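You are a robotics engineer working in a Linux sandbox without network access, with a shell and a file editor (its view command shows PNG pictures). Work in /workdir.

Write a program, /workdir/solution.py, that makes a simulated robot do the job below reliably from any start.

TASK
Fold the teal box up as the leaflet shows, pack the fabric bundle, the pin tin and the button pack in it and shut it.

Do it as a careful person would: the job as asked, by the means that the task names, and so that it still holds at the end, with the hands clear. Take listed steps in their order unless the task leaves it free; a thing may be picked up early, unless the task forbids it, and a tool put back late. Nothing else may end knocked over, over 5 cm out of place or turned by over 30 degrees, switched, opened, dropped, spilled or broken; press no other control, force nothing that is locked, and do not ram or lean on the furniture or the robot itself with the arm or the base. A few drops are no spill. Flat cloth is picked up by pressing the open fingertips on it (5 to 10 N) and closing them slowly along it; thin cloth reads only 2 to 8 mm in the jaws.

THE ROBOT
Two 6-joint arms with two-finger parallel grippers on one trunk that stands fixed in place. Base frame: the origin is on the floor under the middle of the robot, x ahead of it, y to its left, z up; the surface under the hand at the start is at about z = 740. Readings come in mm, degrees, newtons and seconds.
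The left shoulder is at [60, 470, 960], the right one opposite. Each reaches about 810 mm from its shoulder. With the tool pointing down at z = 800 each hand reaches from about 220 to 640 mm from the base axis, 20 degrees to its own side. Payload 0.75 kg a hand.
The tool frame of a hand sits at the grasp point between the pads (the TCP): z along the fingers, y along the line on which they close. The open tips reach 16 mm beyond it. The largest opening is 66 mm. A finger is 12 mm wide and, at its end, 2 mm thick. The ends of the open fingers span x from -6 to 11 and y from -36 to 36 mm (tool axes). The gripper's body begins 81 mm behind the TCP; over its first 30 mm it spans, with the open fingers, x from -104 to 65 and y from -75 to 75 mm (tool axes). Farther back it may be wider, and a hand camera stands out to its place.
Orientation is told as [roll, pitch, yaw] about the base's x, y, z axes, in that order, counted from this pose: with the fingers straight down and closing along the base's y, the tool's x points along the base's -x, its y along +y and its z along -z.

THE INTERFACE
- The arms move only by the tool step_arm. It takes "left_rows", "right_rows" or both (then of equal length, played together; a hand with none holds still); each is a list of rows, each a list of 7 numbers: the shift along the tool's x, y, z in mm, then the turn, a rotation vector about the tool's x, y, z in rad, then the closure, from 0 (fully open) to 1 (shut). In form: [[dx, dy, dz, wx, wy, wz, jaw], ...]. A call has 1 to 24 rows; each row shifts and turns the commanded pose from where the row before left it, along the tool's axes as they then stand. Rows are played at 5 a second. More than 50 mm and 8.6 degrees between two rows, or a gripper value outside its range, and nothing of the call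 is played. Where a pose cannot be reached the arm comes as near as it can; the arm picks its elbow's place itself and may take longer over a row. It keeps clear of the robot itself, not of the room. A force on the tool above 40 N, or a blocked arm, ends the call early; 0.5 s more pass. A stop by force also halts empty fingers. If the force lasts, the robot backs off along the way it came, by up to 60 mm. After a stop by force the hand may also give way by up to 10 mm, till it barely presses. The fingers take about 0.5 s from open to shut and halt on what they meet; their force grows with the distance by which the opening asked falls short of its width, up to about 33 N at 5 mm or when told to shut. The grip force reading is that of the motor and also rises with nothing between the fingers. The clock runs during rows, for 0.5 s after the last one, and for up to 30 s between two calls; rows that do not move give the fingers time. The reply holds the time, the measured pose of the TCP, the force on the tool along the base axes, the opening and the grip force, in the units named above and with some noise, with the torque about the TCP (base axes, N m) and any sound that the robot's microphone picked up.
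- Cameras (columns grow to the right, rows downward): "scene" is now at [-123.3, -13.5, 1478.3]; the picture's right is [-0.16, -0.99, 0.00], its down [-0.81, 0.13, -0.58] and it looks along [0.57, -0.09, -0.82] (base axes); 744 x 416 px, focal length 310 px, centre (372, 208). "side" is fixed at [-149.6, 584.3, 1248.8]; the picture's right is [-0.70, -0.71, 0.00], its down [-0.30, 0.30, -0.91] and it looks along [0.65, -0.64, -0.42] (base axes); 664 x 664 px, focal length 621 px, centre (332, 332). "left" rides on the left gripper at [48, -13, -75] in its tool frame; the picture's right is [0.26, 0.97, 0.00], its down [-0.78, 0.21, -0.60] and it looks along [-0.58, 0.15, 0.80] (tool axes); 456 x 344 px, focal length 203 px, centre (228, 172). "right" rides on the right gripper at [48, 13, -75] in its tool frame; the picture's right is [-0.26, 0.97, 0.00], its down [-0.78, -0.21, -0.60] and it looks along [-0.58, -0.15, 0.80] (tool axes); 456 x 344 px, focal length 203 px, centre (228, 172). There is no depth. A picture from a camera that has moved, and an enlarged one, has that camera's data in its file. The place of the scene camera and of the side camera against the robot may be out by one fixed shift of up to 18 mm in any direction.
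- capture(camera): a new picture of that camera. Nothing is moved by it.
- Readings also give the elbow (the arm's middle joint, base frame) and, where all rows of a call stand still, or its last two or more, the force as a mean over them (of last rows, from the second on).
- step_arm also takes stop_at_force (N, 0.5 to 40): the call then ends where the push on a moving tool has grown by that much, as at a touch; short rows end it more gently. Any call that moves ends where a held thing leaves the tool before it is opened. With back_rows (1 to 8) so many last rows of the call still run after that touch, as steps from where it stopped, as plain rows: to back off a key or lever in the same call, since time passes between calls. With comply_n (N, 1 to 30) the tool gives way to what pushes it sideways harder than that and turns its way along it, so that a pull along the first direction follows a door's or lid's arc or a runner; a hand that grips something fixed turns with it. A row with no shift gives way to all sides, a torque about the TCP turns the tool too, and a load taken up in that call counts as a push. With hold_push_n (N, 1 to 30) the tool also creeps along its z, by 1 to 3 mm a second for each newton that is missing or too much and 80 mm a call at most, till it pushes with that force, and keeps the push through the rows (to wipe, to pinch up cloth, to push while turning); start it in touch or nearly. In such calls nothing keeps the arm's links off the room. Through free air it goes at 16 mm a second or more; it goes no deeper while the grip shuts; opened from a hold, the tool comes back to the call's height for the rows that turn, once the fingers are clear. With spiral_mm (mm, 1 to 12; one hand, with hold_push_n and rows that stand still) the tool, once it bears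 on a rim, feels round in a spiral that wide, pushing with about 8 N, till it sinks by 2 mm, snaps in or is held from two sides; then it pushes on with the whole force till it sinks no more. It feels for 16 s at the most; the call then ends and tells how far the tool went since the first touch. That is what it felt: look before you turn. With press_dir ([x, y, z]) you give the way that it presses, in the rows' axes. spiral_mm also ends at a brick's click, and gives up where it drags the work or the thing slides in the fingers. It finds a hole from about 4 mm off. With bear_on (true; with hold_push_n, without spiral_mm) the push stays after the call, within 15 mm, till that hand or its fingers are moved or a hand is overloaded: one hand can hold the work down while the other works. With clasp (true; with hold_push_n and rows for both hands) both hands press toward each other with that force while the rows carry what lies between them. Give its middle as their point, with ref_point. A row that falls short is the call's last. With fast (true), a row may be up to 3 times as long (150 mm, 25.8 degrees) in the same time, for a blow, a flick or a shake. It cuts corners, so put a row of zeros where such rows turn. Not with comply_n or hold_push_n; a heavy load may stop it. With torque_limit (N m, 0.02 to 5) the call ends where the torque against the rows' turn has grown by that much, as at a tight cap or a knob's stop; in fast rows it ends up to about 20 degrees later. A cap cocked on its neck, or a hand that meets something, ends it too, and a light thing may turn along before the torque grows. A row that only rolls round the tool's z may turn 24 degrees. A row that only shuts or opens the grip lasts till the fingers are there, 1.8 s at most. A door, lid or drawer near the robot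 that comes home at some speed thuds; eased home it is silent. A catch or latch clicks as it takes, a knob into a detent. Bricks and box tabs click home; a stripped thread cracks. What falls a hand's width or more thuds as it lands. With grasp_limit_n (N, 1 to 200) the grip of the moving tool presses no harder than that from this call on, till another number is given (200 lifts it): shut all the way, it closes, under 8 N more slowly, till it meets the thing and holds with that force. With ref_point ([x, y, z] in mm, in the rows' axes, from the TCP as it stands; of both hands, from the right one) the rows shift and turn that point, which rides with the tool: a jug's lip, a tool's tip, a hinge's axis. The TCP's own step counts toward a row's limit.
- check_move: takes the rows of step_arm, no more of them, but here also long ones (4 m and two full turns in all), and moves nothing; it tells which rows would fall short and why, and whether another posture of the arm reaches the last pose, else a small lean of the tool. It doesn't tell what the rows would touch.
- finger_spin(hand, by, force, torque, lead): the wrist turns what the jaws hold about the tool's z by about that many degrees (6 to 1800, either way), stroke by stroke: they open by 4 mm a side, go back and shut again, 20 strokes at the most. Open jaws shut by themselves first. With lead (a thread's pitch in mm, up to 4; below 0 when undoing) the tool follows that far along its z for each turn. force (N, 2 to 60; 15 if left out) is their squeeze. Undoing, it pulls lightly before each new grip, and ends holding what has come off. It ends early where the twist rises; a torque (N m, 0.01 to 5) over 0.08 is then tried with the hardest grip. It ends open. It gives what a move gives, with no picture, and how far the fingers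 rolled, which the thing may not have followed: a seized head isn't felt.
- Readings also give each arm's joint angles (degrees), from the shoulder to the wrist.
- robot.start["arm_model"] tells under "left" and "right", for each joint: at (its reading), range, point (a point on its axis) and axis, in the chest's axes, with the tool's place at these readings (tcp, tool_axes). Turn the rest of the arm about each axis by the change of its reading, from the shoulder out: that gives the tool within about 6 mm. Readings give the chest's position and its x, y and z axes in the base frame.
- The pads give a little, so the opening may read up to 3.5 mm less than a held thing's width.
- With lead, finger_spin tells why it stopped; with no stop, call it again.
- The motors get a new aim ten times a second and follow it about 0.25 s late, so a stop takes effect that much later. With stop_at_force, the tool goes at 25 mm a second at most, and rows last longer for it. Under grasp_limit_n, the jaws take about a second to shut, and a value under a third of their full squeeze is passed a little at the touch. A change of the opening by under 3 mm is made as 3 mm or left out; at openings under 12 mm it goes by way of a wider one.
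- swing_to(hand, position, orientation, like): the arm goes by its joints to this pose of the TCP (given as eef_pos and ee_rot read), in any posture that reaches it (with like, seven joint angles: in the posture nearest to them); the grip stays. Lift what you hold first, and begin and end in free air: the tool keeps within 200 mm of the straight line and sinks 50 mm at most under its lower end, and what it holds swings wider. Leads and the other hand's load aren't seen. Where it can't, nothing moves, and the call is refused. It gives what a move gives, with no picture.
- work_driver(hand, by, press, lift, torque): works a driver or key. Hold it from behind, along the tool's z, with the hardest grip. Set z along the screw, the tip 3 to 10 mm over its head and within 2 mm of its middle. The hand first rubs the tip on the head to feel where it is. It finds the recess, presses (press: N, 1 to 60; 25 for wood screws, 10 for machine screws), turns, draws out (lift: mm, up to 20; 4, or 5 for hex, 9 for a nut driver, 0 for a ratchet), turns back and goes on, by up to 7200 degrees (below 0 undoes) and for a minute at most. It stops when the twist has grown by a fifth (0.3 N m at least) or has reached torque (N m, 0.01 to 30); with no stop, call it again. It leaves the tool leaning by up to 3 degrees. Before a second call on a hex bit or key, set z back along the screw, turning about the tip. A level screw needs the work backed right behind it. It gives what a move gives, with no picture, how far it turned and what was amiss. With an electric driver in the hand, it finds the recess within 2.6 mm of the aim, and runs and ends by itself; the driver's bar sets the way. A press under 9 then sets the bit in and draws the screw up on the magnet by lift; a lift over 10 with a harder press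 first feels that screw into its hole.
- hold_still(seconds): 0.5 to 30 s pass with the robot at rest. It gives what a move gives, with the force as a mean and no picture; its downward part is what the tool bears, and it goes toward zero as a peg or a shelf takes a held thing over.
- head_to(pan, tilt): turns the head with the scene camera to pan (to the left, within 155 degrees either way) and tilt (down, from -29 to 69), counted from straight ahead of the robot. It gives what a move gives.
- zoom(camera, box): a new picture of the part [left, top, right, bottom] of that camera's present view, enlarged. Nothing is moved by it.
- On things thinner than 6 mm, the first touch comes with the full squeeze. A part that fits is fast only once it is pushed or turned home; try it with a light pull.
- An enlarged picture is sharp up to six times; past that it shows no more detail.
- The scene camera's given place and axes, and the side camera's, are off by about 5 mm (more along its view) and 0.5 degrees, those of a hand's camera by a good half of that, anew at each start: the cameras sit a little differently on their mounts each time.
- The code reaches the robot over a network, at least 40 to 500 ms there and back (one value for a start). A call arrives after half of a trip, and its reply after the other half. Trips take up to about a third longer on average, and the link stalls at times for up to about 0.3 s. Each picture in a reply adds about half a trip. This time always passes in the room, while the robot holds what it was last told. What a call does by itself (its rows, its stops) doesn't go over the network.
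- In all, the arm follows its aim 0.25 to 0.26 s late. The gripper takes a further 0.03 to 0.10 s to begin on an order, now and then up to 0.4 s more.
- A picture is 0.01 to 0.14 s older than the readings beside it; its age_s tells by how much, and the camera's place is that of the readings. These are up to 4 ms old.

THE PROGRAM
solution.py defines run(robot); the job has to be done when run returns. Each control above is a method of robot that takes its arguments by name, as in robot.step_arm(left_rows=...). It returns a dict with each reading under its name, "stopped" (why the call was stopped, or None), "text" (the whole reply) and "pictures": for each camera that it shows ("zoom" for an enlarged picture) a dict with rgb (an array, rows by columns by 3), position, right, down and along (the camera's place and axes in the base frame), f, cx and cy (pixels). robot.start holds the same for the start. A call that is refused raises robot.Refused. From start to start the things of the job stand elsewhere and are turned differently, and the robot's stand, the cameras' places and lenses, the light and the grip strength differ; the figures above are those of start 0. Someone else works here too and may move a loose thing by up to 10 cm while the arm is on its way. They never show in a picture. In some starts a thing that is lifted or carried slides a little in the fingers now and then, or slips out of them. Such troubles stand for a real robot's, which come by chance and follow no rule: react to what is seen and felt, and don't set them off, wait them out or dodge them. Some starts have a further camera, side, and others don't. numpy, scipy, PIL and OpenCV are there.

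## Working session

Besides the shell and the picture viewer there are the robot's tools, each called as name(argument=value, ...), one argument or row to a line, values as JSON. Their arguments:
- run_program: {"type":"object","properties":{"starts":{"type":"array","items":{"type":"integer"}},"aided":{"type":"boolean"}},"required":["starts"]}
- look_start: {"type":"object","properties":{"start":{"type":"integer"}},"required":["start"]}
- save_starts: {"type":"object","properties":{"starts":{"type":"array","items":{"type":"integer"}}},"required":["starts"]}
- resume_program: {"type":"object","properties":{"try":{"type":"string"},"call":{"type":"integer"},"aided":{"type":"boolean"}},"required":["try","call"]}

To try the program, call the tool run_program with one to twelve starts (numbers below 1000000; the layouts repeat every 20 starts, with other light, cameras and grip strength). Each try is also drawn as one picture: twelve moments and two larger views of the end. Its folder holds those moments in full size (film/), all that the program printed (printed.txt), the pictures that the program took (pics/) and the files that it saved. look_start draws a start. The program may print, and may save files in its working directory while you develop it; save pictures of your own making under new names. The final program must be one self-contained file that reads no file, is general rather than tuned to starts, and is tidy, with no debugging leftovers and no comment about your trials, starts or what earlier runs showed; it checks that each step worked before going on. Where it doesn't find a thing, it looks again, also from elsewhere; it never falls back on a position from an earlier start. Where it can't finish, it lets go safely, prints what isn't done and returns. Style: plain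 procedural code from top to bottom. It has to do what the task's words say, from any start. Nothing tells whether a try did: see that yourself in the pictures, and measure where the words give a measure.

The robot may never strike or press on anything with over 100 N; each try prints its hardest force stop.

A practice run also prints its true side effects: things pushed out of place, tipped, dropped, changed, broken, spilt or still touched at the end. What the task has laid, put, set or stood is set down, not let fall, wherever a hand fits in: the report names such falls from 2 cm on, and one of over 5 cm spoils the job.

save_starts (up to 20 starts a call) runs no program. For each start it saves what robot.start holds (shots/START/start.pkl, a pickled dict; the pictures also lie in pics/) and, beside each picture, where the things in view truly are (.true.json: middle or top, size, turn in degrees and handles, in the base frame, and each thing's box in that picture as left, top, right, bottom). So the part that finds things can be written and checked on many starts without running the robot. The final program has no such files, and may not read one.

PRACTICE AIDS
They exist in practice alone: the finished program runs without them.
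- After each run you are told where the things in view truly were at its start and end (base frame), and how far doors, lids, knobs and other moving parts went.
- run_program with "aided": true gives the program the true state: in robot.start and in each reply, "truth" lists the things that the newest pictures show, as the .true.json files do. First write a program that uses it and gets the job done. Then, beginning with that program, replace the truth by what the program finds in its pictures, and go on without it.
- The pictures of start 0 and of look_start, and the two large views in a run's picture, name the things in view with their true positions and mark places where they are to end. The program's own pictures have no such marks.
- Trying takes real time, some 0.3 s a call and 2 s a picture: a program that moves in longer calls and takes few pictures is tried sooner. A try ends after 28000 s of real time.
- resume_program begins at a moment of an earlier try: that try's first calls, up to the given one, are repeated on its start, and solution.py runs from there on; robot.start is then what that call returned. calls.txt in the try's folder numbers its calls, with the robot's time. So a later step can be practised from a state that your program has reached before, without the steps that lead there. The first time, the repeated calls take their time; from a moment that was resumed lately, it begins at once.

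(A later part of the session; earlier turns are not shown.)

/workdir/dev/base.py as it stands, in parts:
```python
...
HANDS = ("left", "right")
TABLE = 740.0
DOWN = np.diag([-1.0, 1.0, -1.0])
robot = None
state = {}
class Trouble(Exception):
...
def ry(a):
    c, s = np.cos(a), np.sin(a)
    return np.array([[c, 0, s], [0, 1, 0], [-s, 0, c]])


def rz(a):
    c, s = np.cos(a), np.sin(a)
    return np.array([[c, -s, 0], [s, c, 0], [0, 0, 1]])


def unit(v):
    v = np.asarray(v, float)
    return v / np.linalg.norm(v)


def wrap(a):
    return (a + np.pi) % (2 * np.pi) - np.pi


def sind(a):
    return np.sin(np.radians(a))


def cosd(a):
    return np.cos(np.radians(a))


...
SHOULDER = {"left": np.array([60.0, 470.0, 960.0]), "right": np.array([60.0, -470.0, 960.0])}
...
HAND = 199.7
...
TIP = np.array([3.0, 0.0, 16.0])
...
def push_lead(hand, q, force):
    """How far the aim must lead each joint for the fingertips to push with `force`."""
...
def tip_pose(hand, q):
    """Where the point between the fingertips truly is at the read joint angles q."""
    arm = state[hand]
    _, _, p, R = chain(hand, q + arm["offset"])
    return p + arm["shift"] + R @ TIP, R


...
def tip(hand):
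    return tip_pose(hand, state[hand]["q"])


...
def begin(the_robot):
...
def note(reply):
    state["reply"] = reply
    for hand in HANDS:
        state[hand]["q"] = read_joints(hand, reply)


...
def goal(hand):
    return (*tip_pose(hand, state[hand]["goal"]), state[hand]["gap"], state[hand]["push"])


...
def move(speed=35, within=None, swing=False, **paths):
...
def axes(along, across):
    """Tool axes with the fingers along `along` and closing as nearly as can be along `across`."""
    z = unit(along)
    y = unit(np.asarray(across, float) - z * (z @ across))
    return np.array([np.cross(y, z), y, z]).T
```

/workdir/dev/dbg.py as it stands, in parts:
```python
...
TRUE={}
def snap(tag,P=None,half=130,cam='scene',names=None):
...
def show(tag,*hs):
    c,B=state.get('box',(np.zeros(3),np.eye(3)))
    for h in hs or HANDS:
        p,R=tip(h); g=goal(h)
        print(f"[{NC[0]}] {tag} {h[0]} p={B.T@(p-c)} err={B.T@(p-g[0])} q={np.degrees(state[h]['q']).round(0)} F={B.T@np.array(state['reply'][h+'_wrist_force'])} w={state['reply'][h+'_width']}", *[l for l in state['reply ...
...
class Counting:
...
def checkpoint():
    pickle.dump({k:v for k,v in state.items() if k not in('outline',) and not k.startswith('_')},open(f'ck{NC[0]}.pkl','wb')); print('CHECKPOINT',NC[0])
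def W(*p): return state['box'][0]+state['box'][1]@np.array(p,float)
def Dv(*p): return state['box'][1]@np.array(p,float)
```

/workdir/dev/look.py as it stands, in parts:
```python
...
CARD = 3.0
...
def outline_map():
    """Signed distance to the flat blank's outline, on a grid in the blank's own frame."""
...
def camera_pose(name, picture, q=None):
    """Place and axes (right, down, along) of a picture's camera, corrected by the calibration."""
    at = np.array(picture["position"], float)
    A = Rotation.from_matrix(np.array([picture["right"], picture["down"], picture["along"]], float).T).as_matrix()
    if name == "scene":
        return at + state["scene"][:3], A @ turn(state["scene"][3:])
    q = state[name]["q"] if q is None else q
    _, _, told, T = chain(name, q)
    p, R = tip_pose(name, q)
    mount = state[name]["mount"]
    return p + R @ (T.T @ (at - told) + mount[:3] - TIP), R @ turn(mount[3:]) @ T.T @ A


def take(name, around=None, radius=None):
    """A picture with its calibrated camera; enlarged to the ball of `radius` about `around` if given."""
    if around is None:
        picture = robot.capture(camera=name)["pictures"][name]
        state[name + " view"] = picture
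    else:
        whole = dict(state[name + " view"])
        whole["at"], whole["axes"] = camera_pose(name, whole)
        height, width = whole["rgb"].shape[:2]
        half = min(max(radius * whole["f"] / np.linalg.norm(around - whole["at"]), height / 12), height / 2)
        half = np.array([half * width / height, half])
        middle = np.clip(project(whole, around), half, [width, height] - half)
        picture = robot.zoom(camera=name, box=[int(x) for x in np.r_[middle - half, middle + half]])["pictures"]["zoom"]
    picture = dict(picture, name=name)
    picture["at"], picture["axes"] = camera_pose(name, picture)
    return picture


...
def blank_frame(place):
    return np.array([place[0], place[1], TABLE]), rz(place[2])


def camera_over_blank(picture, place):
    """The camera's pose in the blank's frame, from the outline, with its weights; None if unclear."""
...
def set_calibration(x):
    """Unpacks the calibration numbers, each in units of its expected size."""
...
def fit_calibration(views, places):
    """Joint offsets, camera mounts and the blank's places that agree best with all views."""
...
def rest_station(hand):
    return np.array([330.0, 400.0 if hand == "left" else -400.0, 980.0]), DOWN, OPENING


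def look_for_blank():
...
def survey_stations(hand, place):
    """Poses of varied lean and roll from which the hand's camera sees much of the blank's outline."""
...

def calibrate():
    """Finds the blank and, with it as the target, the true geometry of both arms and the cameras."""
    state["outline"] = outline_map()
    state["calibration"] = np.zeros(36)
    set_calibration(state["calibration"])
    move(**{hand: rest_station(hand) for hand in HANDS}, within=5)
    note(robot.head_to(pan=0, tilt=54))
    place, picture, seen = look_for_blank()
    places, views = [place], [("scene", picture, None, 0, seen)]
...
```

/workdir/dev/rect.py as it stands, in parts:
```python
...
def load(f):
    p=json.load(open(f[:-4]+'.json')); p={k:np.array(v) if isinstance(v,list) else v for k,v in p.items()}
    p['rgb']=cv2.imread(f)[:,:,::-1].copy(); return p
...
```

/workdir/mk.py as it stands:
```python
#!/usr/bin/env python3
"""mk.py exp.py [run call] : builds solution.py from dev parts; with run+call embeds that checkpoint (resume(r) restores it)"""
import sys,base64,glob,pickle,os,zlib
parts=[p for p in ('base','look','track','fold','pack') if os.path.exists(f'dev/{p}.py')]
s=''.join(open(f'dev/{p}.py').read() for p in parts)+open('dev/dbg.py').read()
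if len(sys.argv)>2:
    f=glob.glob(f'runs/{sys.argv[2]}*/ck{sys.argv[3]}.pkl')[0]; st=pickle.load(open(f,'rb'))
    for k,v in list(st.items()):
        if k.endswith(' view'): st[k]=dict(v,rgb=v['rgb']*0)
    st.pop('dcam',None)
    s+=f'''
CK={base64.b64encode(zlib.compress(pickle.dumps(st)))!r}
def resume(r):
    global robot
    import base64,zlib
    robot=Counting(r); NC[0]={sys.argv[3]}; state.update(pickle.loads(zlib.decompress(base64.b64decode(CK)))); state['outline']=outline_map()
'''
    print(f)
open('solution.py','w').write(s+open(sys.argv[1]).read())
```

View /workdir/pics/m.png

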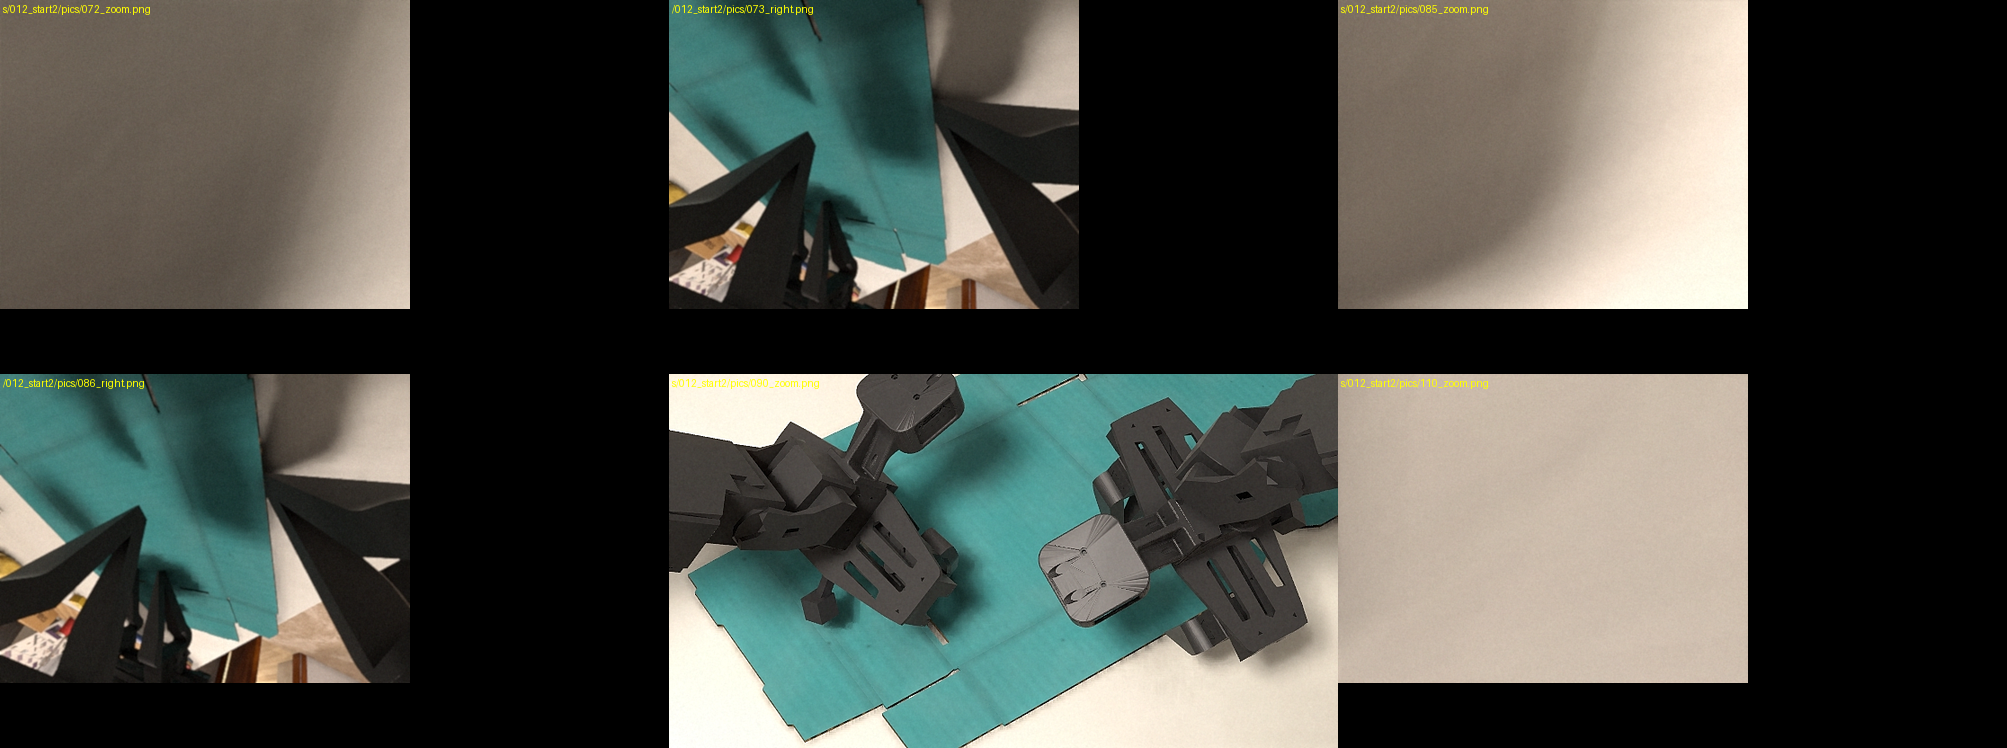

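```bash
cd /workdir; python3 - <<'E'
import re
s=open('dev/look.py').read()
s=s.replace('''        state[name + " view"] = picture
''','''        state[name + " view"] = dict(picture, q=state[name]["q"] if name in HANDS else None)
''')
s=s.replace('''        whole["at"], whole["axes"] = camera_pose(name, whole)
''','''        whole["at"], whole["axes"] = camera_pose(name, whole, whole.get("q"))
        if name in HANDS:
            (p0, R0), (p1, R1) = tip_pose(name, whole["q"]), tip(name)
            whole["at"], whole["axes"] = p1 + R1 @ R0.T @ (whole["at"] - p0), R1 @ R0.T @ whole["axes"]
''')
open('dev/look.py','w').write(s)
E
cat > dev/e7.py <<'E'
def run(r):
    resume(r); take('right')
    hp=W(-25,-45,3); out=unit((hp-SHOULDER['left'])*[1,1,0])
    RL=axes(out*sind(35)+[0,0,-cosd(35)],np.cross([0,0,1],out))
    RL=axes(out*sind(62)+[0,0,-cosd(62)],np.cross([0,0,1],out))
    Y=40; t=15
    RR=axes(Dv(-sind(t),0,-cosd(t)),Dv(1,0,0))
    def f(X,Y,Z,F=(0,0,0),gap=66,g=None): return (W(X,Y,Z)-RR[:,1]*(g or gap)/2,RR,gap,Dv(*F))
    move(left=(hp+[0,0,30],RL,30),right=f(138,Y,40),within=1,swing=True); show('hold')
    move(left=[(hp+[0,0,2],RL,30),(hp+[0,0,2],RL,30,np.array([0,0,-28.]))],speed=8); show('hold','left')
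    move(right=f(138,Y,0,(0,0,-2)),speed=5); show('sc','right')
    c=f(138,Y,0,(0,0,-1)); move(right=(c[0],RR,0,c[3]),grasp_limit_n=4); note(robot.hold_still(seconds=1)); show('close','right'); print(state['reply']['right_grip_force'])
    take('right',tip('right')[0]+RR[:,1]*28,15); snap('c',cam='right')
    for th in (5,12,25,40,55):
        move(right=f(81.5+51*cosd(th),Y,51*sind(th),gap=0,g=55),speed=2); show(f'th{th}','right'); print(state['reply']['right_grip_force']); snap(f'{th}',cam='right')
    checkpoint()
    c=goal('right'); move(right=(c[0],RR,66)); show('open','right'); snap('open',cam='right');snap('open')
    for th in (70,90,105,120,135):
        X=81.5+35/np.tan(np.radians(th))+1.5
        move(right=f(135,Y,35)); 
        move(right=f(X,Y,35),speed=6); show(f'th{th}','right'); snap(f'{th}',cam='right')
        move(right=f(135,Y,35),speed=12); snap('rel',cam='right')
    note(robot.hold_still(seconds=20)); snap('wait')
E
python3 mk.py dev/e7.py 010 43
```

```text
runs/010_start2/ck43.pkl
```

resume_program(
  try="010_start2",
  call=43,
  aided=true,
)

```text
start 2: the program ran to its end; ended at 166 s after 51 calls; force stops 0; side effects: kit box is still touched; picture: runs/013_start2/film.png
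truly, at the start (base frame, mm): teal box middle [459.0, -90.0, 741.0], turned -150.0 degrees; fabric bundle middle [353.0, 280.0, 749.0], turned 127.0 degrees; teal box inside top [459.0, -91.0, 743.0], turned -150.0 degrees; pin tin middle [455.0, 275.0, 749.0], turned -37.0 degrees; button pack middle [601.0, 262.0, 749.0], turned -54.0 degrees; teal box right front ear middle [310.0, -46.0, 741.0], turned to -0.0 degrees (shut 90.0, open 0.0); teal box front wall middle [403.0, 8.0, 741.0], turned to -0.0 degrees (shut 90.0, open 0.0); teal box wall top middle [388.0, 33.0, 741.0], turned to -0.0 degrees (shut 90.0, open 0.0); teal box right side middle [366.0, -143.0, 741.0], turned to -0.0 degrees (shut 90.0, open 0.0); teal box inner wall middle [374.0, 57.0, 741.0], turned to -0.0 degrees (shut 90.0, open 0.0); teal box left front ear middle [495.0, 61.0, 741.0], turned to -0.0 degrees (shut 90.0, open 0.0); teal box left side middle [552.0, -36.0, 741.0], turned to -0.0 degrees (shut 90.0, open 0.0); teal box right back ear middle [422.0, -240.0, 741.0], turned to 0.0 degrees (shut 90.0, open 0.0); teal box back wall middle [515.0, -187.0, 741.0], turned to -0.0 degrees (shut 90.0, open 0.0); teal box left back ear middle [607.0, -133.0, 741.0], turned to 0.0 degrees (shut 90.0, open 0.0); teal box right lid wing middle [486.0, -331.0, 741.0], turned to 0.0 degrees (shut 90.0, open 0.0)
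truly, at the end (base frame, mm): teal box middle [460.0, -92.0, 741.0], turned -150.0 degrees; fabric bundle middle [353.0, 280.0, 749.0], turned 127.0 degrees; teal box inside top [461.0, -93.0, 743.0], turned -150.0 degrees; pin tin middle [455.0, 275.0, 749.0], turned -37.0 degrees; button pack middle [601.0, 262.0, 749.0], turned -54.0 degrees; teal box front wall middle [404.0, 6.0, 742.0], turned to 0.0 degrees (shut 90.0, open 0.0); teal box right side middle [367.0, -145.0, 741.0], turned to 0.0 degrees (shut 90.0, open 0.0); teal box wall top middle [390.0, 31.0, 742.0], turned to -0.1 degrees (shut 90.0, open 0.0); teal box right back ear middle [422.0, -242.0, 741.0], turned to 0.0 degrees (shut 90.0, open 0.0); teal box left front ear middle [497.0, 59.0, 742.0], turned to 0.0 degrees (shut 90.0, open 0.0); teal box left side middle [553.0, -38.0, 741.0], turned to 0.0 degrees (shut 90.0, open 0.0); teal box inner wall middle [375.0, 56.0, 742.0], turned to 0.1 degrees (shut 90.0, open 0.0); teal box right front ear middle [311.0, -47.0, 742.0], turned to 0.0 degrees (shut 90.0, open 0.0); teal box back wall middle [516.0, -189.0, 741.0], turned to 0.0 degrees (shut 90.0, open 0.0); teal box left back ear middle [608.0, -135.0, 741.0], turned to 0.0 degrees (shut 90.0, open 0.0); teal box right lid wing middle [486.0, -333.0, 742.0], turned to 0.0 degrees (shut 90.0, open 0.0)
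truly, parts that move: teal box right front ear turns from 90 (shut) to 0 (open) degrees: -0 at the start, -0 to -0 on the way, 0 at the end; teal box front wall turns from 90 (shut) to 0 (open) degrees: -0 at the start, -0 to -0 on the way, 0 at the end; teal box wall top turns from 90 (shut) to 0 (open) degrees: -0 at the start, -0.1 to -0 on the way, -0.1 at the end; teal box right side turns from 90 (shut) to 0 (open) degrees: -0 at the start, -0 to -0 on the way, 0 at the end; teal box inner wall turns from 90 (shut) to 0 (open) degrees: -0 at the start, -0 to 0.1 on the way, 0.1 at the end; teal box left front ear turns from 90 (shut) to 0 (open) degrees: -0 at the start, -0 to -0 on the way, 0 at the end; teal box left side turns from 90 (shut) to 0 (open) degrees: -0 at the start, -0 to -0 on the way, 0 at the end; teal box right back ear turns from 90 (shut) to 0 (open) degrees: 0 at the start, 0 to 0 on the way, 0 at the end

[48] hold l p=[-23.7 -45.4   8.2] err=[ 1.3 -0.4  3.2] q=[-52.  52.  89.  -1. -22.  -1.] F=[-0.4  5.8 36. ] w=29.1
[49] sc r p=[106.   40.5   8.8] err=[-0.1  0.5  0.2] q=[ 43.  30. 111.  -8.  27. -70.] F=[0.2 0.4 7.1] w=66.0
[51] close r p=[107.7  40.1   7.9] err=[ 1.6  0.1 -0.6] q=[ 43.  30. 111.  -8.  27. -70.] F=[ 5.6  1.3 12.7] w=61.1
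3.1
[53] c: box [460.0, -92.0, 741.0] y-150.0 t0
[54] th5 r p=[106.4  40.   12.2] err=[0.7 0.  0.6] q=[ 43.  29. 111.  -8.  27. -70.] F=[-3.5 -0.6 -5.7] w=47.3
0.0
[55] 5: box [460.0, -92.0, 741.0] y-150.0 t0
[56] th12 r p=[104.4  39.2  18.9] err=[-0.5 -0.8  1.2] q=[ 43.  28. 111.  -7.  28. -71.] F=[ 2.3  0.2 -6.7] w=17.2
0.0
[57] 12: box [460.0, -92.0, 741.0] y-150.0 t0
[58] th25 r p=[99.9 37.9 31.3] err=[-1.3 -2.1  2.6] q=[ 43.  27. 110.  -7.  30. -71.] F=[ 2.8 -0.4 -6.3] w=0.0
3.2
[59] 25: box [460.0, -92.0, 741.0] y-150.0 t0
[60] th40 r p=[92.6 39.2 41. ] err=[-1.4 -0.8  1.1] q=[ 43.  27. 108.  -6.  32. -72.] F=[ 1.  -0.9 -6.7] w=0.0
3.2
[61] 40: box [460.0, -92.0, 741.0] y-150.0 t0
[62] th55 r p=[82.2 37.9 52.1] err=[-2.  -2.1  3.2] q=[ 43.  27. 105.  -5.  35. -74.] F=[ 6.5 -0.5 -0.9] w=0.0
2.9
[63] 55: box [460.0, -92.0, 741.0] y-150.0 t0
CHECKPOINT 63
[64] open r p=[82.2 37.9 52.2] err=[-2.  -2.1  3.3] q=[ 43.  27. 105.  -5.  35. -74.] F=[-5.5 -1.2  0.3] w=66.0
[65] open: box [460.0, -92.0, 741.0] y-150.0 t0
[67] open: box [460.0, -92.0, 741.0] y-150.0 t0
[69] th70 r p=[62.3 38.4 44. ] err=[-1.6 -1.6  0.5] q=[ 42.  31. 100.  -5.  37. -74.] F=[10.6  1.5  2.2] w=66.0
[70] 70: box [460.0, -92.0, 741.0] y-150.0 t0
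[72] rel: box [460.0, -92.0, 741.0] y-150.0 t0
[74] th90 r p=[50.6 38.6 43.7] err=[-0.5 -1.4  0.1] q=[ 42.  33.  97.  -5.  38. -75.] F=[11.1  2.3  0.4] w=66.0
[75] 90: box [460.0, -92.0, 741.0] y-150.0 t0
[77] rel: box [460.0, -92.0, 741.0] y-150.0 t0
[79] th105 r p=[40.6 38.7 42.7] err=[-1.1 -1.3 -0.9] q=[ 41.  34.  94.  -4.  39. -75.] F=[11.3  1.8  1.7] w=66.0
[80] 105: box [460.0, -92.0, 741.0] y-150.0 t0
[82] rel: box [460.0, -92.0, 741.0] y-150.0 t0
[84] th120 r p=[30.4 37.8 42.1] err=[-0.6 -2.2 -1.5] q=[ 41.  35.  91.  -4.  40. -76.] F=[10.9  1.7  1.4] w=66.0
[85] 120: box [460.0, -92.0, 741.0] y-150.0 t0
[87] rel: box [460.0, -92.0, 741.0] y-150.0 t0
[89] th135 r p=[15.2 37.5 41.1] err=[-0.9 -2.5 -2.4] q=[ 41.  38.  87.  -4.  43. -76.] F=[12.5  2.8  1.5] w=66.0
[90] 135: box [460.0, -92.0, 741.0] y-150.0 t0
[92] rel: box [460.0, -92.0, 741.0] y-150.0 t0
[94] wait: box [460.0, -92.0, 741.0] y-150.0 t0
```

```bash
cd /workdir; cat > dev/e7.py <<'E'
def run(r):
    resume(r); take('right')
    hp=W(-25,-45,3); out=unit((hp-SHOULDER['left'])*[1,1,0])
    RL=axes(out*sind(62)+[0,0,-cosd(62)],np.cross([0,0,1],out))
    Y=40; t=15
    RR=axes(Dv(-sind(t),0,-cosd(t)),Dv(1,0,0))
    def f(X,Y,Z,F=(0,0,0),gap=66,g=None): return (W(X,Y,Z)-RR[:,1]*(g or gap)/2,RR,gap,Dv(*F))
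    def ang(): return TRUE['teal box right side']['now']
    move(left=(hp+[0,0,30],RL,30),right=f(138,Y,40),within=1,swing=True); show('hold')
    move(left=[(hp+[0,0,2],RL,30),(hp+[0,0,2],RL,30,np.array([0,0,-25.]))],speed=8); show('hold','left')
    for N in (3,5,8):
        move(right=f(138,Y,10));  move(right=f(138,Y,0,(0,0,-1)),speed=3); show('sc','right')
        move(right=f(129,Y,0,(0,0,-1),gap=0,g=60),grasp_limit_n=N,speed=1.5); note(robot.hold_still(seconds=1)); show('close','right'); print(state['reply']['right_grip_force'])
        take('right',tip('right')[0]+RR[:,1]*28,15); snap('c',cam='right')
        for th in (5,12):
            move(right=f(81.5+51*cosd(th),Y,51*sind(th),gap=0,g=53),speed=1.5); show(f'th{th}','right'); print(state['reply']['right_grip_force']); snap(f'{th}',cam='right')
        if ang()>4: break
    else: return
    for th in (25,40,55):
        move(right=f(81.5+51*cosd(th),Y,51*sind(th),gap=0,g=53),speed=2); show(f'th{th}','right'); print(state['reply']['right_grip_force']); snap(f'{th}',cam='right')
    checkpoint()
    c=goal('right'); move(right=(c[0],RR,66)); show('open','right'); snap('open',cam='right');snap('open')
    if ang()<20: return
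    for th in (70,90,105,120,135):
        X=81.5+35/np.tan(np.radians(th))+1.5
        move(right=f(135,Y,min(35,51*sind(ang())-6))); 
        move(right=f(X,Y,35),speed=6); show(f'th{th}','right'); snap(f'{th}',cam='right')
        move(right=f(135,Y,35),speed=12); snap('rel',cam='right')
    note(robot.hold_still(seconds=20)); snap('wait')
E
python3 mk.py dev/e7.py 010 43
```

```text
runs/010_start2/ck43.pkl
```

resume_program(
  try="010_start2",
  call=43,
  aided=true,
)

```text
start 2: the program ran to its end; ended at 126 s after 37 calls; force stops 0; side effects: kit box is still touched; picture: runs/014_start2/film.png
truly, at the start (base frame, mm): teal box middle [459.0, -90.0, 741.0], turned -150.0 degrees; fabric bundle middle [353.0, 280.0, 749.0], turned 127.0 degrees; teal box inside top [459.0, -91.0, 743.0], turned -150.0 degrees; pin tin middle [455.0, 275.0, 749.0], turned -37.0 degrees; button pack middle [601.0, 262.0, 749.0], turned -54.0 degrees; teal box right front ear middle [310.0, -46.0, 741.0], turned to -0.0 degrees (shut 90.0, open 0.0); teal box front wall middle [403.0, 8.0, 741.0], turned to -0.0 degrees (shut 90.0, open 0.0); teal box wall top middle [388.0, 33.0, 741.0], turned to -0.0 degrees (shut 90.0, open 0.0); teal box right side middle [366.0, -143.0, 741.0], turned to -0.0 degrees (shut 90.0, open 0.0); teal box inner wall middle [374.0, 57.0, 741.0], turned to -0.0 degrees (shut 90.0, open 0.0); teal box left front ear middle [495.0, 61.0, 741.0], turned to -0.0 degrees (shut 90.0, open 0.0); teal box left side middle [552.0, -36.0, 741.0], turned to -0.0 degrees (shut 90.0, open 0.0); teal box right back ear middle [422.0, -240.0, 741.0], turned to 0.0 degrees (shut 90.0, open 0.0); teal box back wall middle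 [515.0, -187.0, 741.0], turned to -0.0 degrees (shut 90.0, open 0.0); teal box left back ear middle [607.0, -133.0, 741.0], turned to 0.0 degrees (shut 90.0, open 0.0); teal box right lid wing middle [486.0, -331.0, 741.0], turned to 0.0 degrees (shut 90.0, open 0.0)
truly, at the end (base frame, mm): teal box middle [462.0, -90.0, 741.0], turned -149.0 degrees; fabric bundle middle [353.0, 280.0, 749.0], turned 127.0 degrees; teal box inside top [463.0, -92.0, 743.0], turned -149.0 degrees; pin tin middle [455.0, 275.0, 749.0], turned -37.0 degrees; button pack middle [601.0, 262.0, 749.0], turned -54.0 degrees; teal box front wall middle [404.0, 6.0, 742.0], turned to 0.0 degrees (shut 90.0, open 0.0); teal box right side middle [370.0, -145.0, 742.0], turned to 2.0 degrees (shut 90.0, open 0.0); teal box wall top middle [389.0, 31.0, 742.0], turned to -0.1 degrees (shut 90.0, open 0.0); teal box left front ear middle [496.0, 61.0, 742.0], turned to 0.0 degrees (shut 90.0, open 0.0); teal box right back ear middle [427.0, -241.0, 742.0], turned to 0.0 degrees (shut 90.0, open 0.0); teal box left side middle [554.0, -35.0, 742.0], turned to 0.0 degrees (shut 90.0, open 0.0); teal box inner wall middle [375.0, 55.0, 742.0], turned to 0.1 degrees (shut 90.0, open 0.0); teal box back wall middle [519.0, -187.0, 742.0], turned to 0.0 degrees (shut 90.0, open 0.0); teal box right front ear middle [312.0, -49.0, 742.0], turned to 0.0 degrees (shut 90.0, open 0.0); teal box left back ear middle [611.0, -131.0, 742.0], turned to 0.0 degrees (shut 90.0, open 0.0); teal box right lid wing middle [493.0, -331.0, 742.0], turned to 0.0 degrees (shut 90.0, open 0.0)
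truly, parts that move: teal box right front ear turns from 90 (shut) to 0 (open) degrees: -0 at the start, -0 to -0 on the way, 0 at the end; teal box front wall turns from 90 (shut) to 0 (open) degrees: -0 at the start, -0 to -0 on the way, 0 at the end; teal box wall top turns from 90 (shut) to 0 (open) degrees: -0 at the start, -0.1 to -0 on the way, -0.1 at the end; teal box right side turns from 90 (shut) to 0 (open) degrees: -0 at the start, -0 to 16.9 on the way, 2 at the end; teal box inner wall turns from 90 (shut) to 0 (open) degrees: -0 at the start, -0 to 0.1 on the way, 0.1 at the end; teal box left front ear turns from 90 (shut) to 0 (open) degrees: -0 at the start, -0 to -0 on the way, 0 at the end; teal box left side turns from 90 (shut) to 0 (open) degrees: -0 at the start, -0 to -0 on the way, 0 at the end; teal box right back ear turns from 90 (shut) to 0 (open) degrees: 0 at the start, 0 to 0 on the way, 0 at the end
[49] hold l p=[-25.  -45.5  31.3] err=[-0.  -0.5 -1.7] q=[-52.  50.  92.  -1. -24.  -1.] F=[ 0.2 -3.2 -6.7] w=29.1
[49] hold r p=[105.9  39.7  49.3] err=[-0.2 -0.3  0.8] q=[ 43.  24. 111.  -6.  33. -72.] F=[-9.5 -1.6 -5.2] w=66.0
[50] hold l p=[-24.4 -46.6   8.2] err=[ 0.6 -1.6  3.2] q=[-52.  52.  90.  -1. -22.  -1.] F=[-0.8 -0.4 36. ] w=29.1
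[52] sc r p=[106.2  39.    9.4] err=[ 0.1 -1.   0.9] q=[ 43.  30. 112.  -8.  26. -71.] F=[-1.4 -0.1  4. ] w=66.0
[54] close r p=[104.6  38.9   7.3] err=[ 4.6 -1.1 -0.4] q=[ 43.  30. 110.  -8.  28. -70.] F=[17.2  2.9  9.4] w=55.1
3.2
[56] c: box [460.0, -91.0, 741.0] y-150.0 t0
[57] th5 r p=[110.8  39.    8.3] err=[ 4.1 -1.  -3. ] q=[ 43.  30. 112.  -7.  27. -70.] F=[-4.3 -1.6 -8. ] w=41.6
2.6
[58] 5: box [460.0, -91.0, 741.0] y-150.0 t0 RS=3
[59] th12 r p=[107.5  37.4  18.4] err=[ 1.7 -2.6  0.9] q=[ 43.  28. 111.  -7.  28. -71.] F=[ 1.7 -0.3 -7.7] w=26.0
0.1
[60] 12: box [460.0, -91.0, 741.0] y-150.0 t0
[62] sc r p=[107.1  37.1   8.8] err=[ 1.  -2.9  0.2] q=[ 43.  30. 111.  -7.  27. -71.] F=[1.1 0.1 4.3] w=66.0
[64] close r p=[106.2  37.8   6.3] err=[ 6.2 -2.2 -1.4] q=[ 43.  30. 110.  -7.  28. -71.] F=[19.6  1.6  9.1] w=50.7
4.2
[66] c: box [460.0, -91.0, 741.0] y-150.0 t0
[67] th5 r p=[112.   37.9   7.3] err=[ 5.3 -2.1 -4. ] q=[ 44.  30. 112.  -7.  27. -71.] F=[-4.2 -2.3 -8.1] w=38.7
2.8
[68] 5: box [460.0, -91.0, 741.0] y-150.0 t0 RS=3
[69] th12 r p=[114.8  38.4  11. ] err=[ 9.  -1.6 -6.5] q=[ 44.  29. 112.  -7.  28. -71.] F=[ 3.6  0.7 -8.9] w=30.4
3.9
[70] 12: box [461.0, -91.0, 741.0] y-150.0 t0 RS=8
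[71] th25 r p=[112.4  38.9  18.3] err=[ 10.2  -1.1 -10.1] q=[ 43.  28. 111.  -6.  31. -71.] F=[ 11.6   0.7 -10.5] w=30.7
4.4
[72] 25: box [461.0, -91.0, 741.0] y-149.0 t0 RS=17
[73] th40 r p=[94.1 38.  41.7] err=[-0.9 -2.   2.1] q=[ 43.  27. 108.  -6.  32. -73.] F=[ 0.6  0.1 -6.9] w=11.2
0.0
[74] 40: box [462.0, -90.0, 741.0] y-149.0 t0 RS=2
[75] th55 r p=[82.9 38.  52.6] err=[-2.2 -2.   4. ] q=[ 43.  27. 105.  -5.  35. -74.] F=[ 6.9  1.2 -2.7] w=0.0
5.0
[76] 55: box [462.0, -90.0, 741.0] y-149.0 t0 RS=2
CHECKPOINT 76
[77] open r p=[82.8 38.  52.7] err=[-2.4 -2.   4.1] q=[ 43.  27. 105.  -5.  35. -74.] F=[-5.  -2.   0.6] w=65.8
[78] open: box [462.0, -90.0, 741.0] y-149.0 t0 RS=2
[80] open: box [462.0, -90.0, 741.0] y-149.0 t0 RS=2
```

```bash
cd /workdir
cat > dev/a6.py <<'E'
import pickle,json,numpy as np,cv2,glob
S=0.42
tiles=[]
for n in range(20):
    st=pickle.load(open(f'shots/{n}/start.pkl','rb')); p=st['pictures']['scene']
    xs=np.arange(950,100,-1/S); ys=np.arange(600,-750,-1/S)
    Yg,Xg=np.meshgrid(ys,xs); P=np.stack([Xg,Yg,Xg*0+740],-1)-p['position']
    z=P@np.array(p['along']); u=p['cx']+p['f']*(P@np.array(p['right']))/z; v=p['cy']+p['f']*(P@np.array(p['down']))/z
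    im=cv2.remap(np.ascontiguousarray(p['rgb']),(u-.5).astype('f4'),(v-.5).astype('f4'),cv2.INTER_LINEAR)
    for x in range(200,1000,100): cv2.line(im,(0,int((950-x)*S)),(8 if x!=400 else 600,int((950-x)*S)),(255,0,0),1)
    for y in range(-700,700,100): cv2.line(im,(int((600-y)*S),0),(int((600-y)*S),8 if y else 400),(255,0,0),1)
    cv2.putText(im,str(n),(12,25),0,0.7,(255,255,0),2)
    tiles.append(im)
    T={}
    for f in glob.glob(f'shots/{n}/pics/*.true.json'):
        for t in json.load(open(f))['things']: T[t['name']]=t
    print(n,*[(T[k]['centre'][:2],T[k]['yaw']%360) if k in T else None for k in('teal box','fabric bundle','pin tin','button pack')])
M=np.vstack([np.hstack(tiles[i:i+4]) for i in range(0,20,4)])
cv2.imwrite('pics/m.png',M[...,::-1]); print(M.shape)
E
python3 dev/a6.py | tr -d '[]()' | sed 's/\.0//g'
```

```text
0 434, -246, 174 384, 253, 268 672, 271, 77 640, 171, 54
1 443, -76, 214 369, 307, 51 531, 231, 207 670, 239, 281
2 459, -90, 210 353, 280, 127 455, 275, 323 601, 262, 306
3 370, -107, 197 359, 262, 271 476, 234, 356 497, 337, 134
4 463, -91, 193 265, 226, 209 370, 362, 264 470, 261, 273
5 451, -65, 181 325, 285, 324 316, 384, 237 514, 348, 254
6 403, -74, 189 332, 257, 190 535, 265, 359 460, 231, 262
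7 336, -103, 234 247, 299, 159 349, 299, 171 464, 263, 75
8 347, -41, 218 267, 383, 215 361, 314, 262 477, 330, 339
9 395, -74, 216 379, 308, 80 261, 245, 22 676, 257, 98
10 433, -26, 162 372, 343, 19 413, 245, 135 573, 306, 267
11 427, -24, 191 235, 382, 132 441, 397, 326 334, 428, 270
12 497, -67, 203 342, 267, 257 607, 272, 300 503, 304, 103
13 395, -23, 175 391, 321, 268 488, 309, 62 312, 246, 36
14 391, -64, 206 299, 333, 40 445, 225, 39 551, 261, 343
15 367, -85, 219 269, 271, 10 457, 249, 351 550, 303, 57
16 452, -23, 191 384, 347, 332 494, 360, 163 549, 270, 202
17 386, -42, 215 345, 365, 260 524, 376, 152 502, 291, 287
18 409, -43, 208 307, 315, 22 412, 303, 44 636, 315, 347
19 471, -49, 192 379, 243, 108 542, 271, 259 432, 360, 294
1785, 2268, 3
```

View /workdir/pics/m.png

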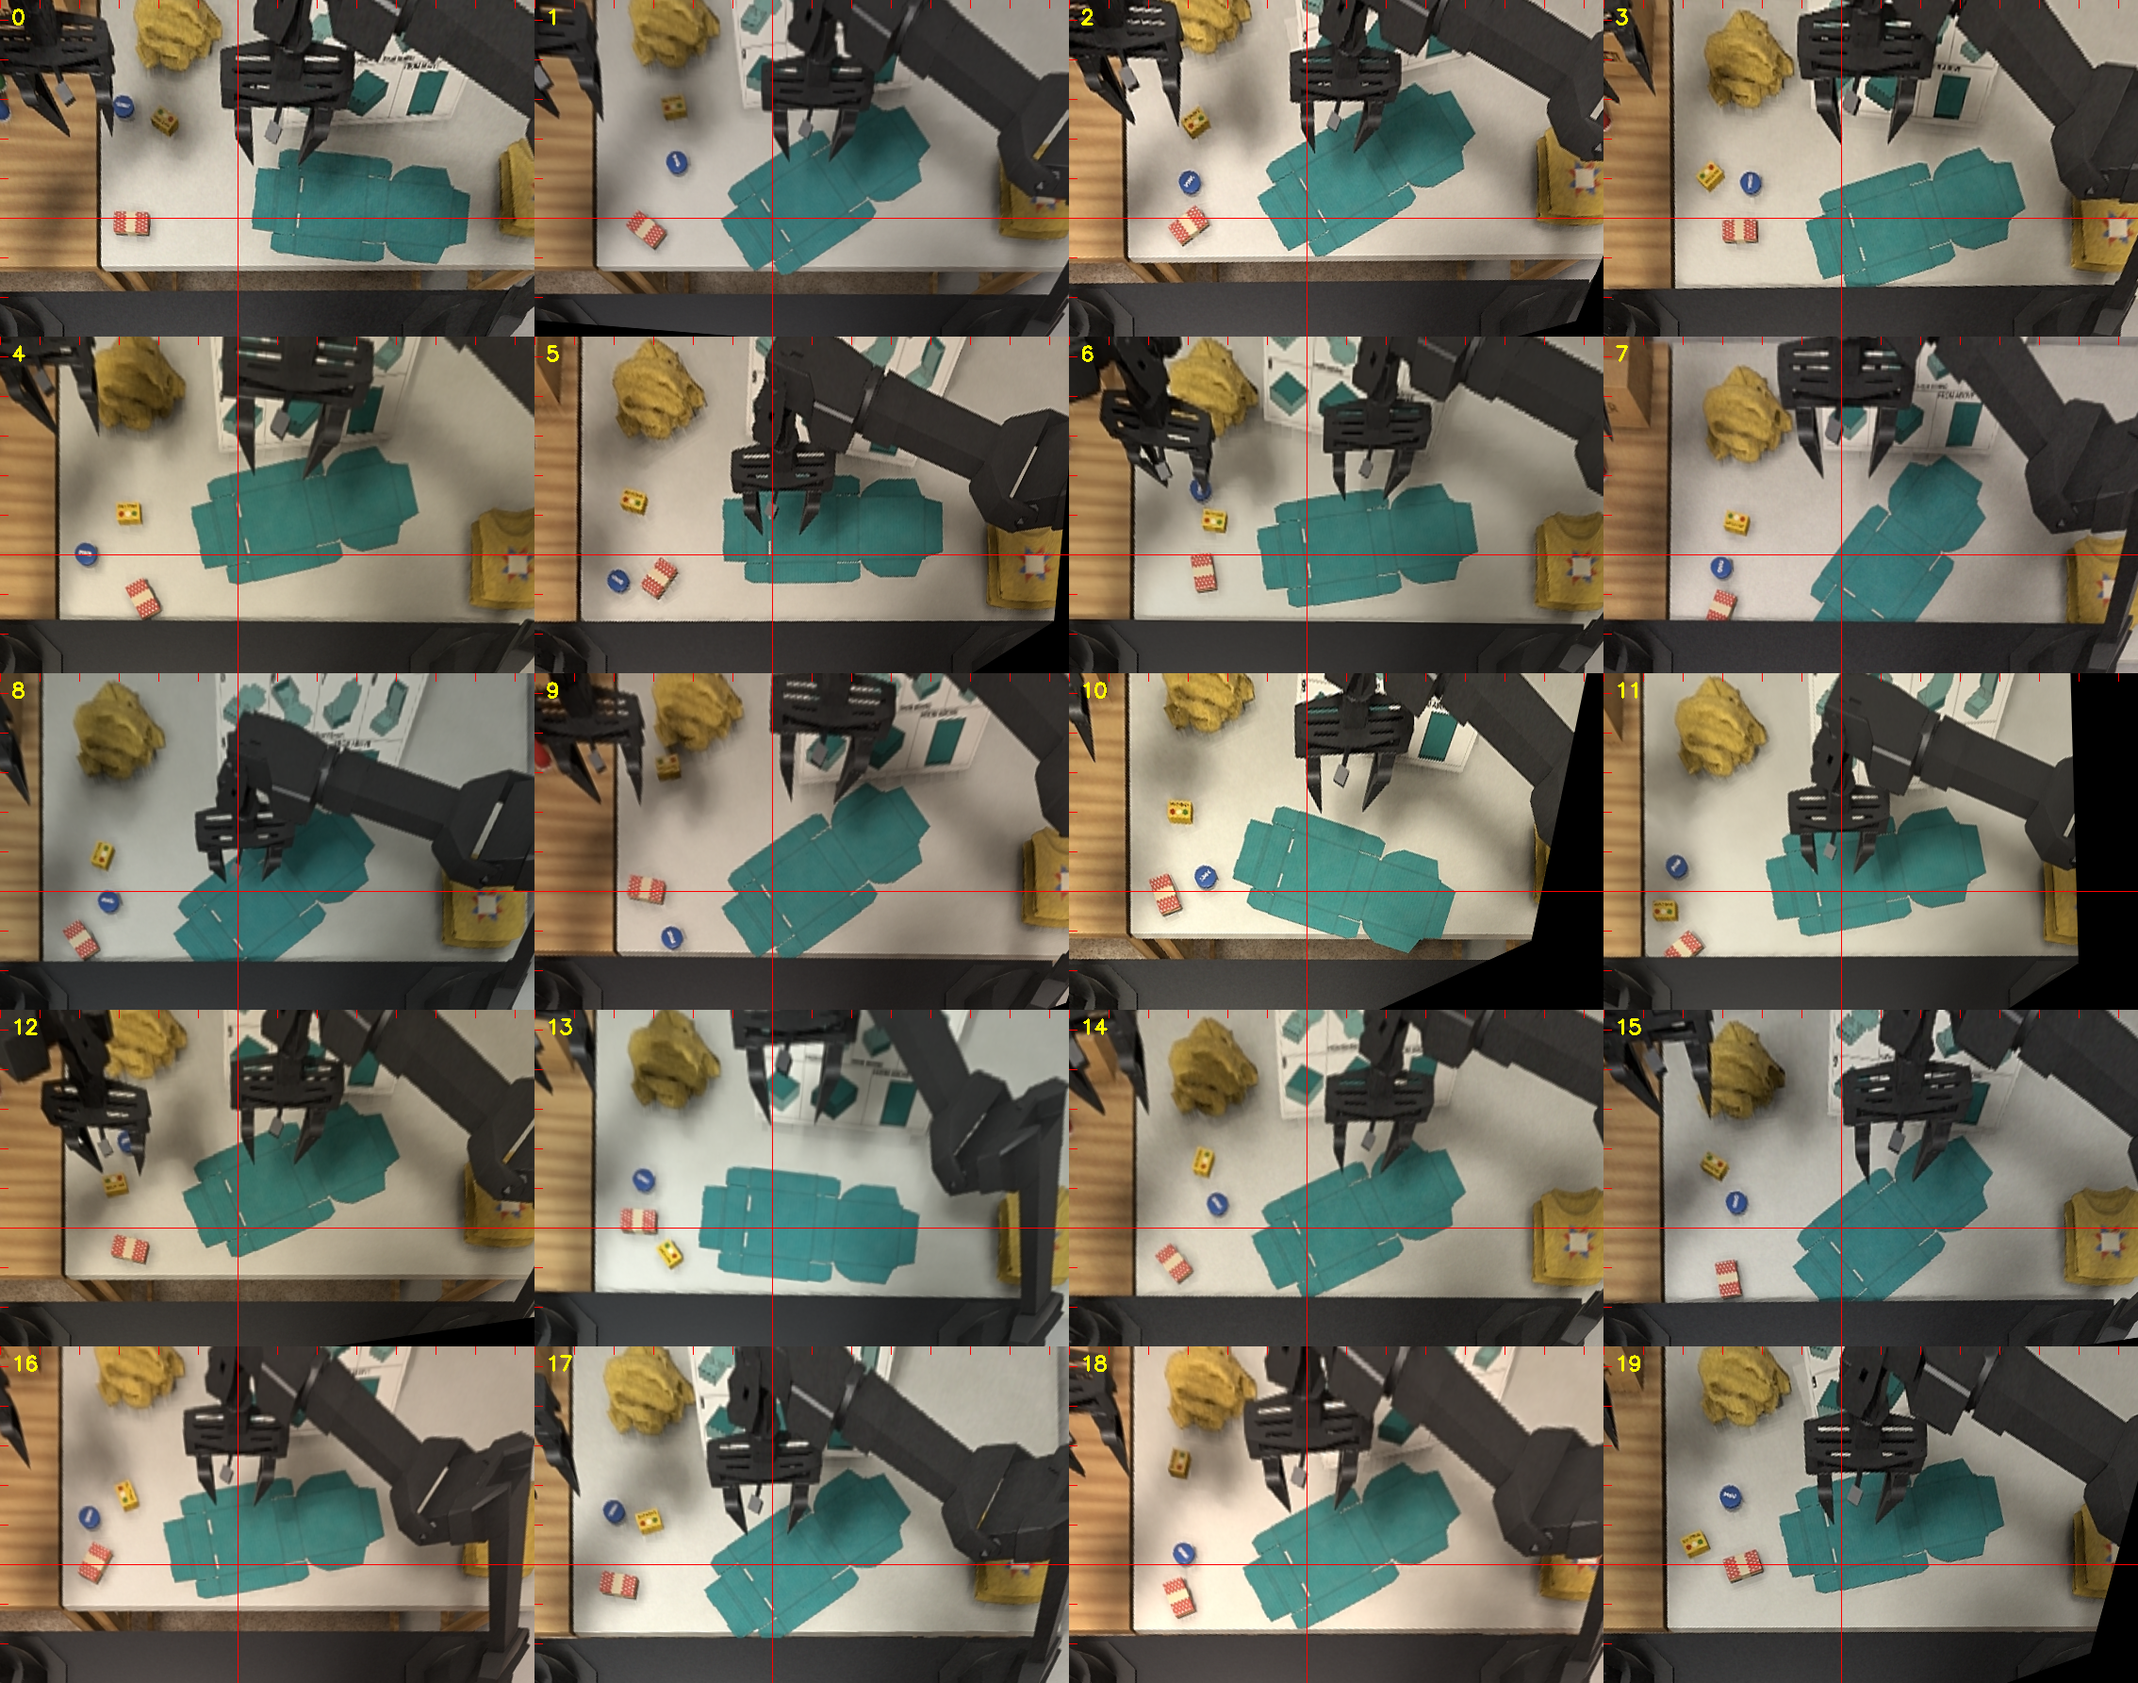

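```bash
cd /workdir
python3 - <<'E'
s=open('/workdir/dev/base.py').read()
s+='''

def leaning(hand, p, lean, roll=0):
    """Tool axes at p whose top leans toward the hand's own shoulder, rolled about the fingers."""
    heading = np.arctan2(*(p - SHOULDER[hand])[1::-1])
    return rz(heading) @ ry(np.radians(-lean)) @ DOWN @ rz(np.radians(roll))


def wrist_reach(hand, p, R):
    return np.linalg.norm(p - (HAND + TIP[2]) * R[:, 2] - SHOULDER[hand])


def felt_force(hand):
    """The force at the fingertips that explains best why the joints fall short of their goal."""
    arm = state[hand]
    leads = np.array([push_lead(hand, arm["goal"], f) for f in np.eye(3)]).T
    return np.linalg.lstsq(leads, arm["goal"] - arm["q"], rcond=None)[0]
'''
open('/workdir/dev/base.py','w').write(s)
s=open('/workdir/dev/look.py').read()
a=s.index('def calibrate():')
s=s[:a]+'''SPOT = np.array([405.0, -25.0, np.radians(195)])


def off_spot(place):
    return max(np.linalg.norm((place - SPOT)[:2]), 200 * abs(wrap(place[2] - SPOT[2])))


def drag_blank(place):
    """Presses on the blank with both hands and slides it toward the spot where it is folded."""
    points = {"left": [20, -130, CARD], "right": [0, 220, CARD]}
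    step = np.r_[(SPOT - place)[:2], wrap(SPOT[2] - place[2])]

    def at(hand, share):
        origin, B = blank_frame(place + share * step)
        return origin + B @ points[hand]

    def tool(hand, share):
        p = at(hand, share)
        lean = next((a for a in range(10, 36, 5) if wrist_reach(hand, p, leaning(hand, p, a)) < 560), 35)
        return leaning(hand, p, lean)

    if wrist_reach("left", at("left", 0), tool("left", 0)) > 590:
        points, step[2] = {"right": [0, 70, CARD]}, 0
    move(**{hand: (at(hand, 0) + [0, 0, 60], tool(hand, 0), 8) for hand in points}, swing=True, within=4)
    move(**{hand: (at(hand, 0) - [0, 0, 9], tool(hand, 0), 8) for hand in points}, speed=10)
    high = {hand: [0, 0, tip(hand)[0][2] - TABLE - CARD] for hand in points}
    push = np.array([0, 0, -4.0])
    move(**{hand: [(at(hand, s) + high[hand], tool(hand, s), 8, push) for s in np.linspace(0, 1, 4)] for hand in points}, speed=10)
    for _ in range(2):
        move(**{hand: (*goal(hand)[:3], goal(hand)[3] + np.clip(felt_force(hand), -2, 2) * [1, 1, 0]) for hand in points})
    move(**{hand: [(tip(hand)[0] + [0, 0, z], tool(hand, 1), 8) for z in (10, 90)] for hand in points}, speed=20)
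    move(**{hand: rest_station(hand) for hand in HANDS}, speed=45, swing=True)


def bring_to_spot(within):
    for _ in range(4):
        place, picture, seen = look_for_blank()
        print("place", place[:2], np.degrees(place[2]) % 360)
        if off_spot(place) < within:
            return place, picture, seen
        drag_blank(place)
    raise Trouble("the flat box can't be slid to where both hands reach it")


def calibrate():
    """Finds the blank and, with it as the target, the true geometry of both arms and the cameras."""
    state["outline"] = outline_map()
    state["calibration"] = np.zeros(36)
    set_calibration(state["calibration"])
    move(**{hand: rest_station(hand) for hand in HANDS}, within=5)
    note(robot.head_to(pan=0, tilt=54))
    place, picture, seen = bring_to_spot(25)
    places, views = [place], [("scene", picture, None, 0, seen)]
    for hand in HANDS:
        for _ in range(3):
            found = []
            for station in survey_stations(hand, places[-1]):
                move(**{hand: station}, speed=45, within=50, swing=True)
                picture = take(hand)
                seen = camera_over_blank(picture, places[-1])
                if seen:
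                    found.append((hand, picture, state[hand]["q"], len(places) - 1, seen))
                    if len(found) in (1, 3):
                        places, _ = fit_calibration(views + found, places)
            move(**{hand: rest_station(hand)}, speed=45, swing=True)
            place, picture, seen = look_for_blank()
            if np.linalg.norm((place - places[-1])[:2]) < 4 and abs(wrap(place[2] - places[-1][2])) < 0.02 and len(found) >= 5:
                views += found
                break
            places.append(place)
            views.append(("scene", picture, None, len(places) - 1, seen))
        else:
            raise Trouble(f"the {hand} arm can't be calibrated")
        places, miss = fit_calibration(views, places)
    state["box"] = blank_frame(bring_to_spot(10)[0])
    return miss, len(views)
'''
open('/workdir/dev/look.py','w').write(s)
E
cat > dev/e5.py <<'E'
def run(r):
    global robot
    begin(Counting(r))
    print(calibrate())
    for h in HANDS: print(h,np.degrees(state[h]['offset']),state[h]['shift'],state[h]['mount'][:3])
    print(state['box'][0],np.degrees(np.arctan2(state['box'][1][1,0],state['box'][1][0,0])))
    snap('cal'); checkpoint()
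E
python3 mk.py dev/e5.py
```

```text
(no output)
```

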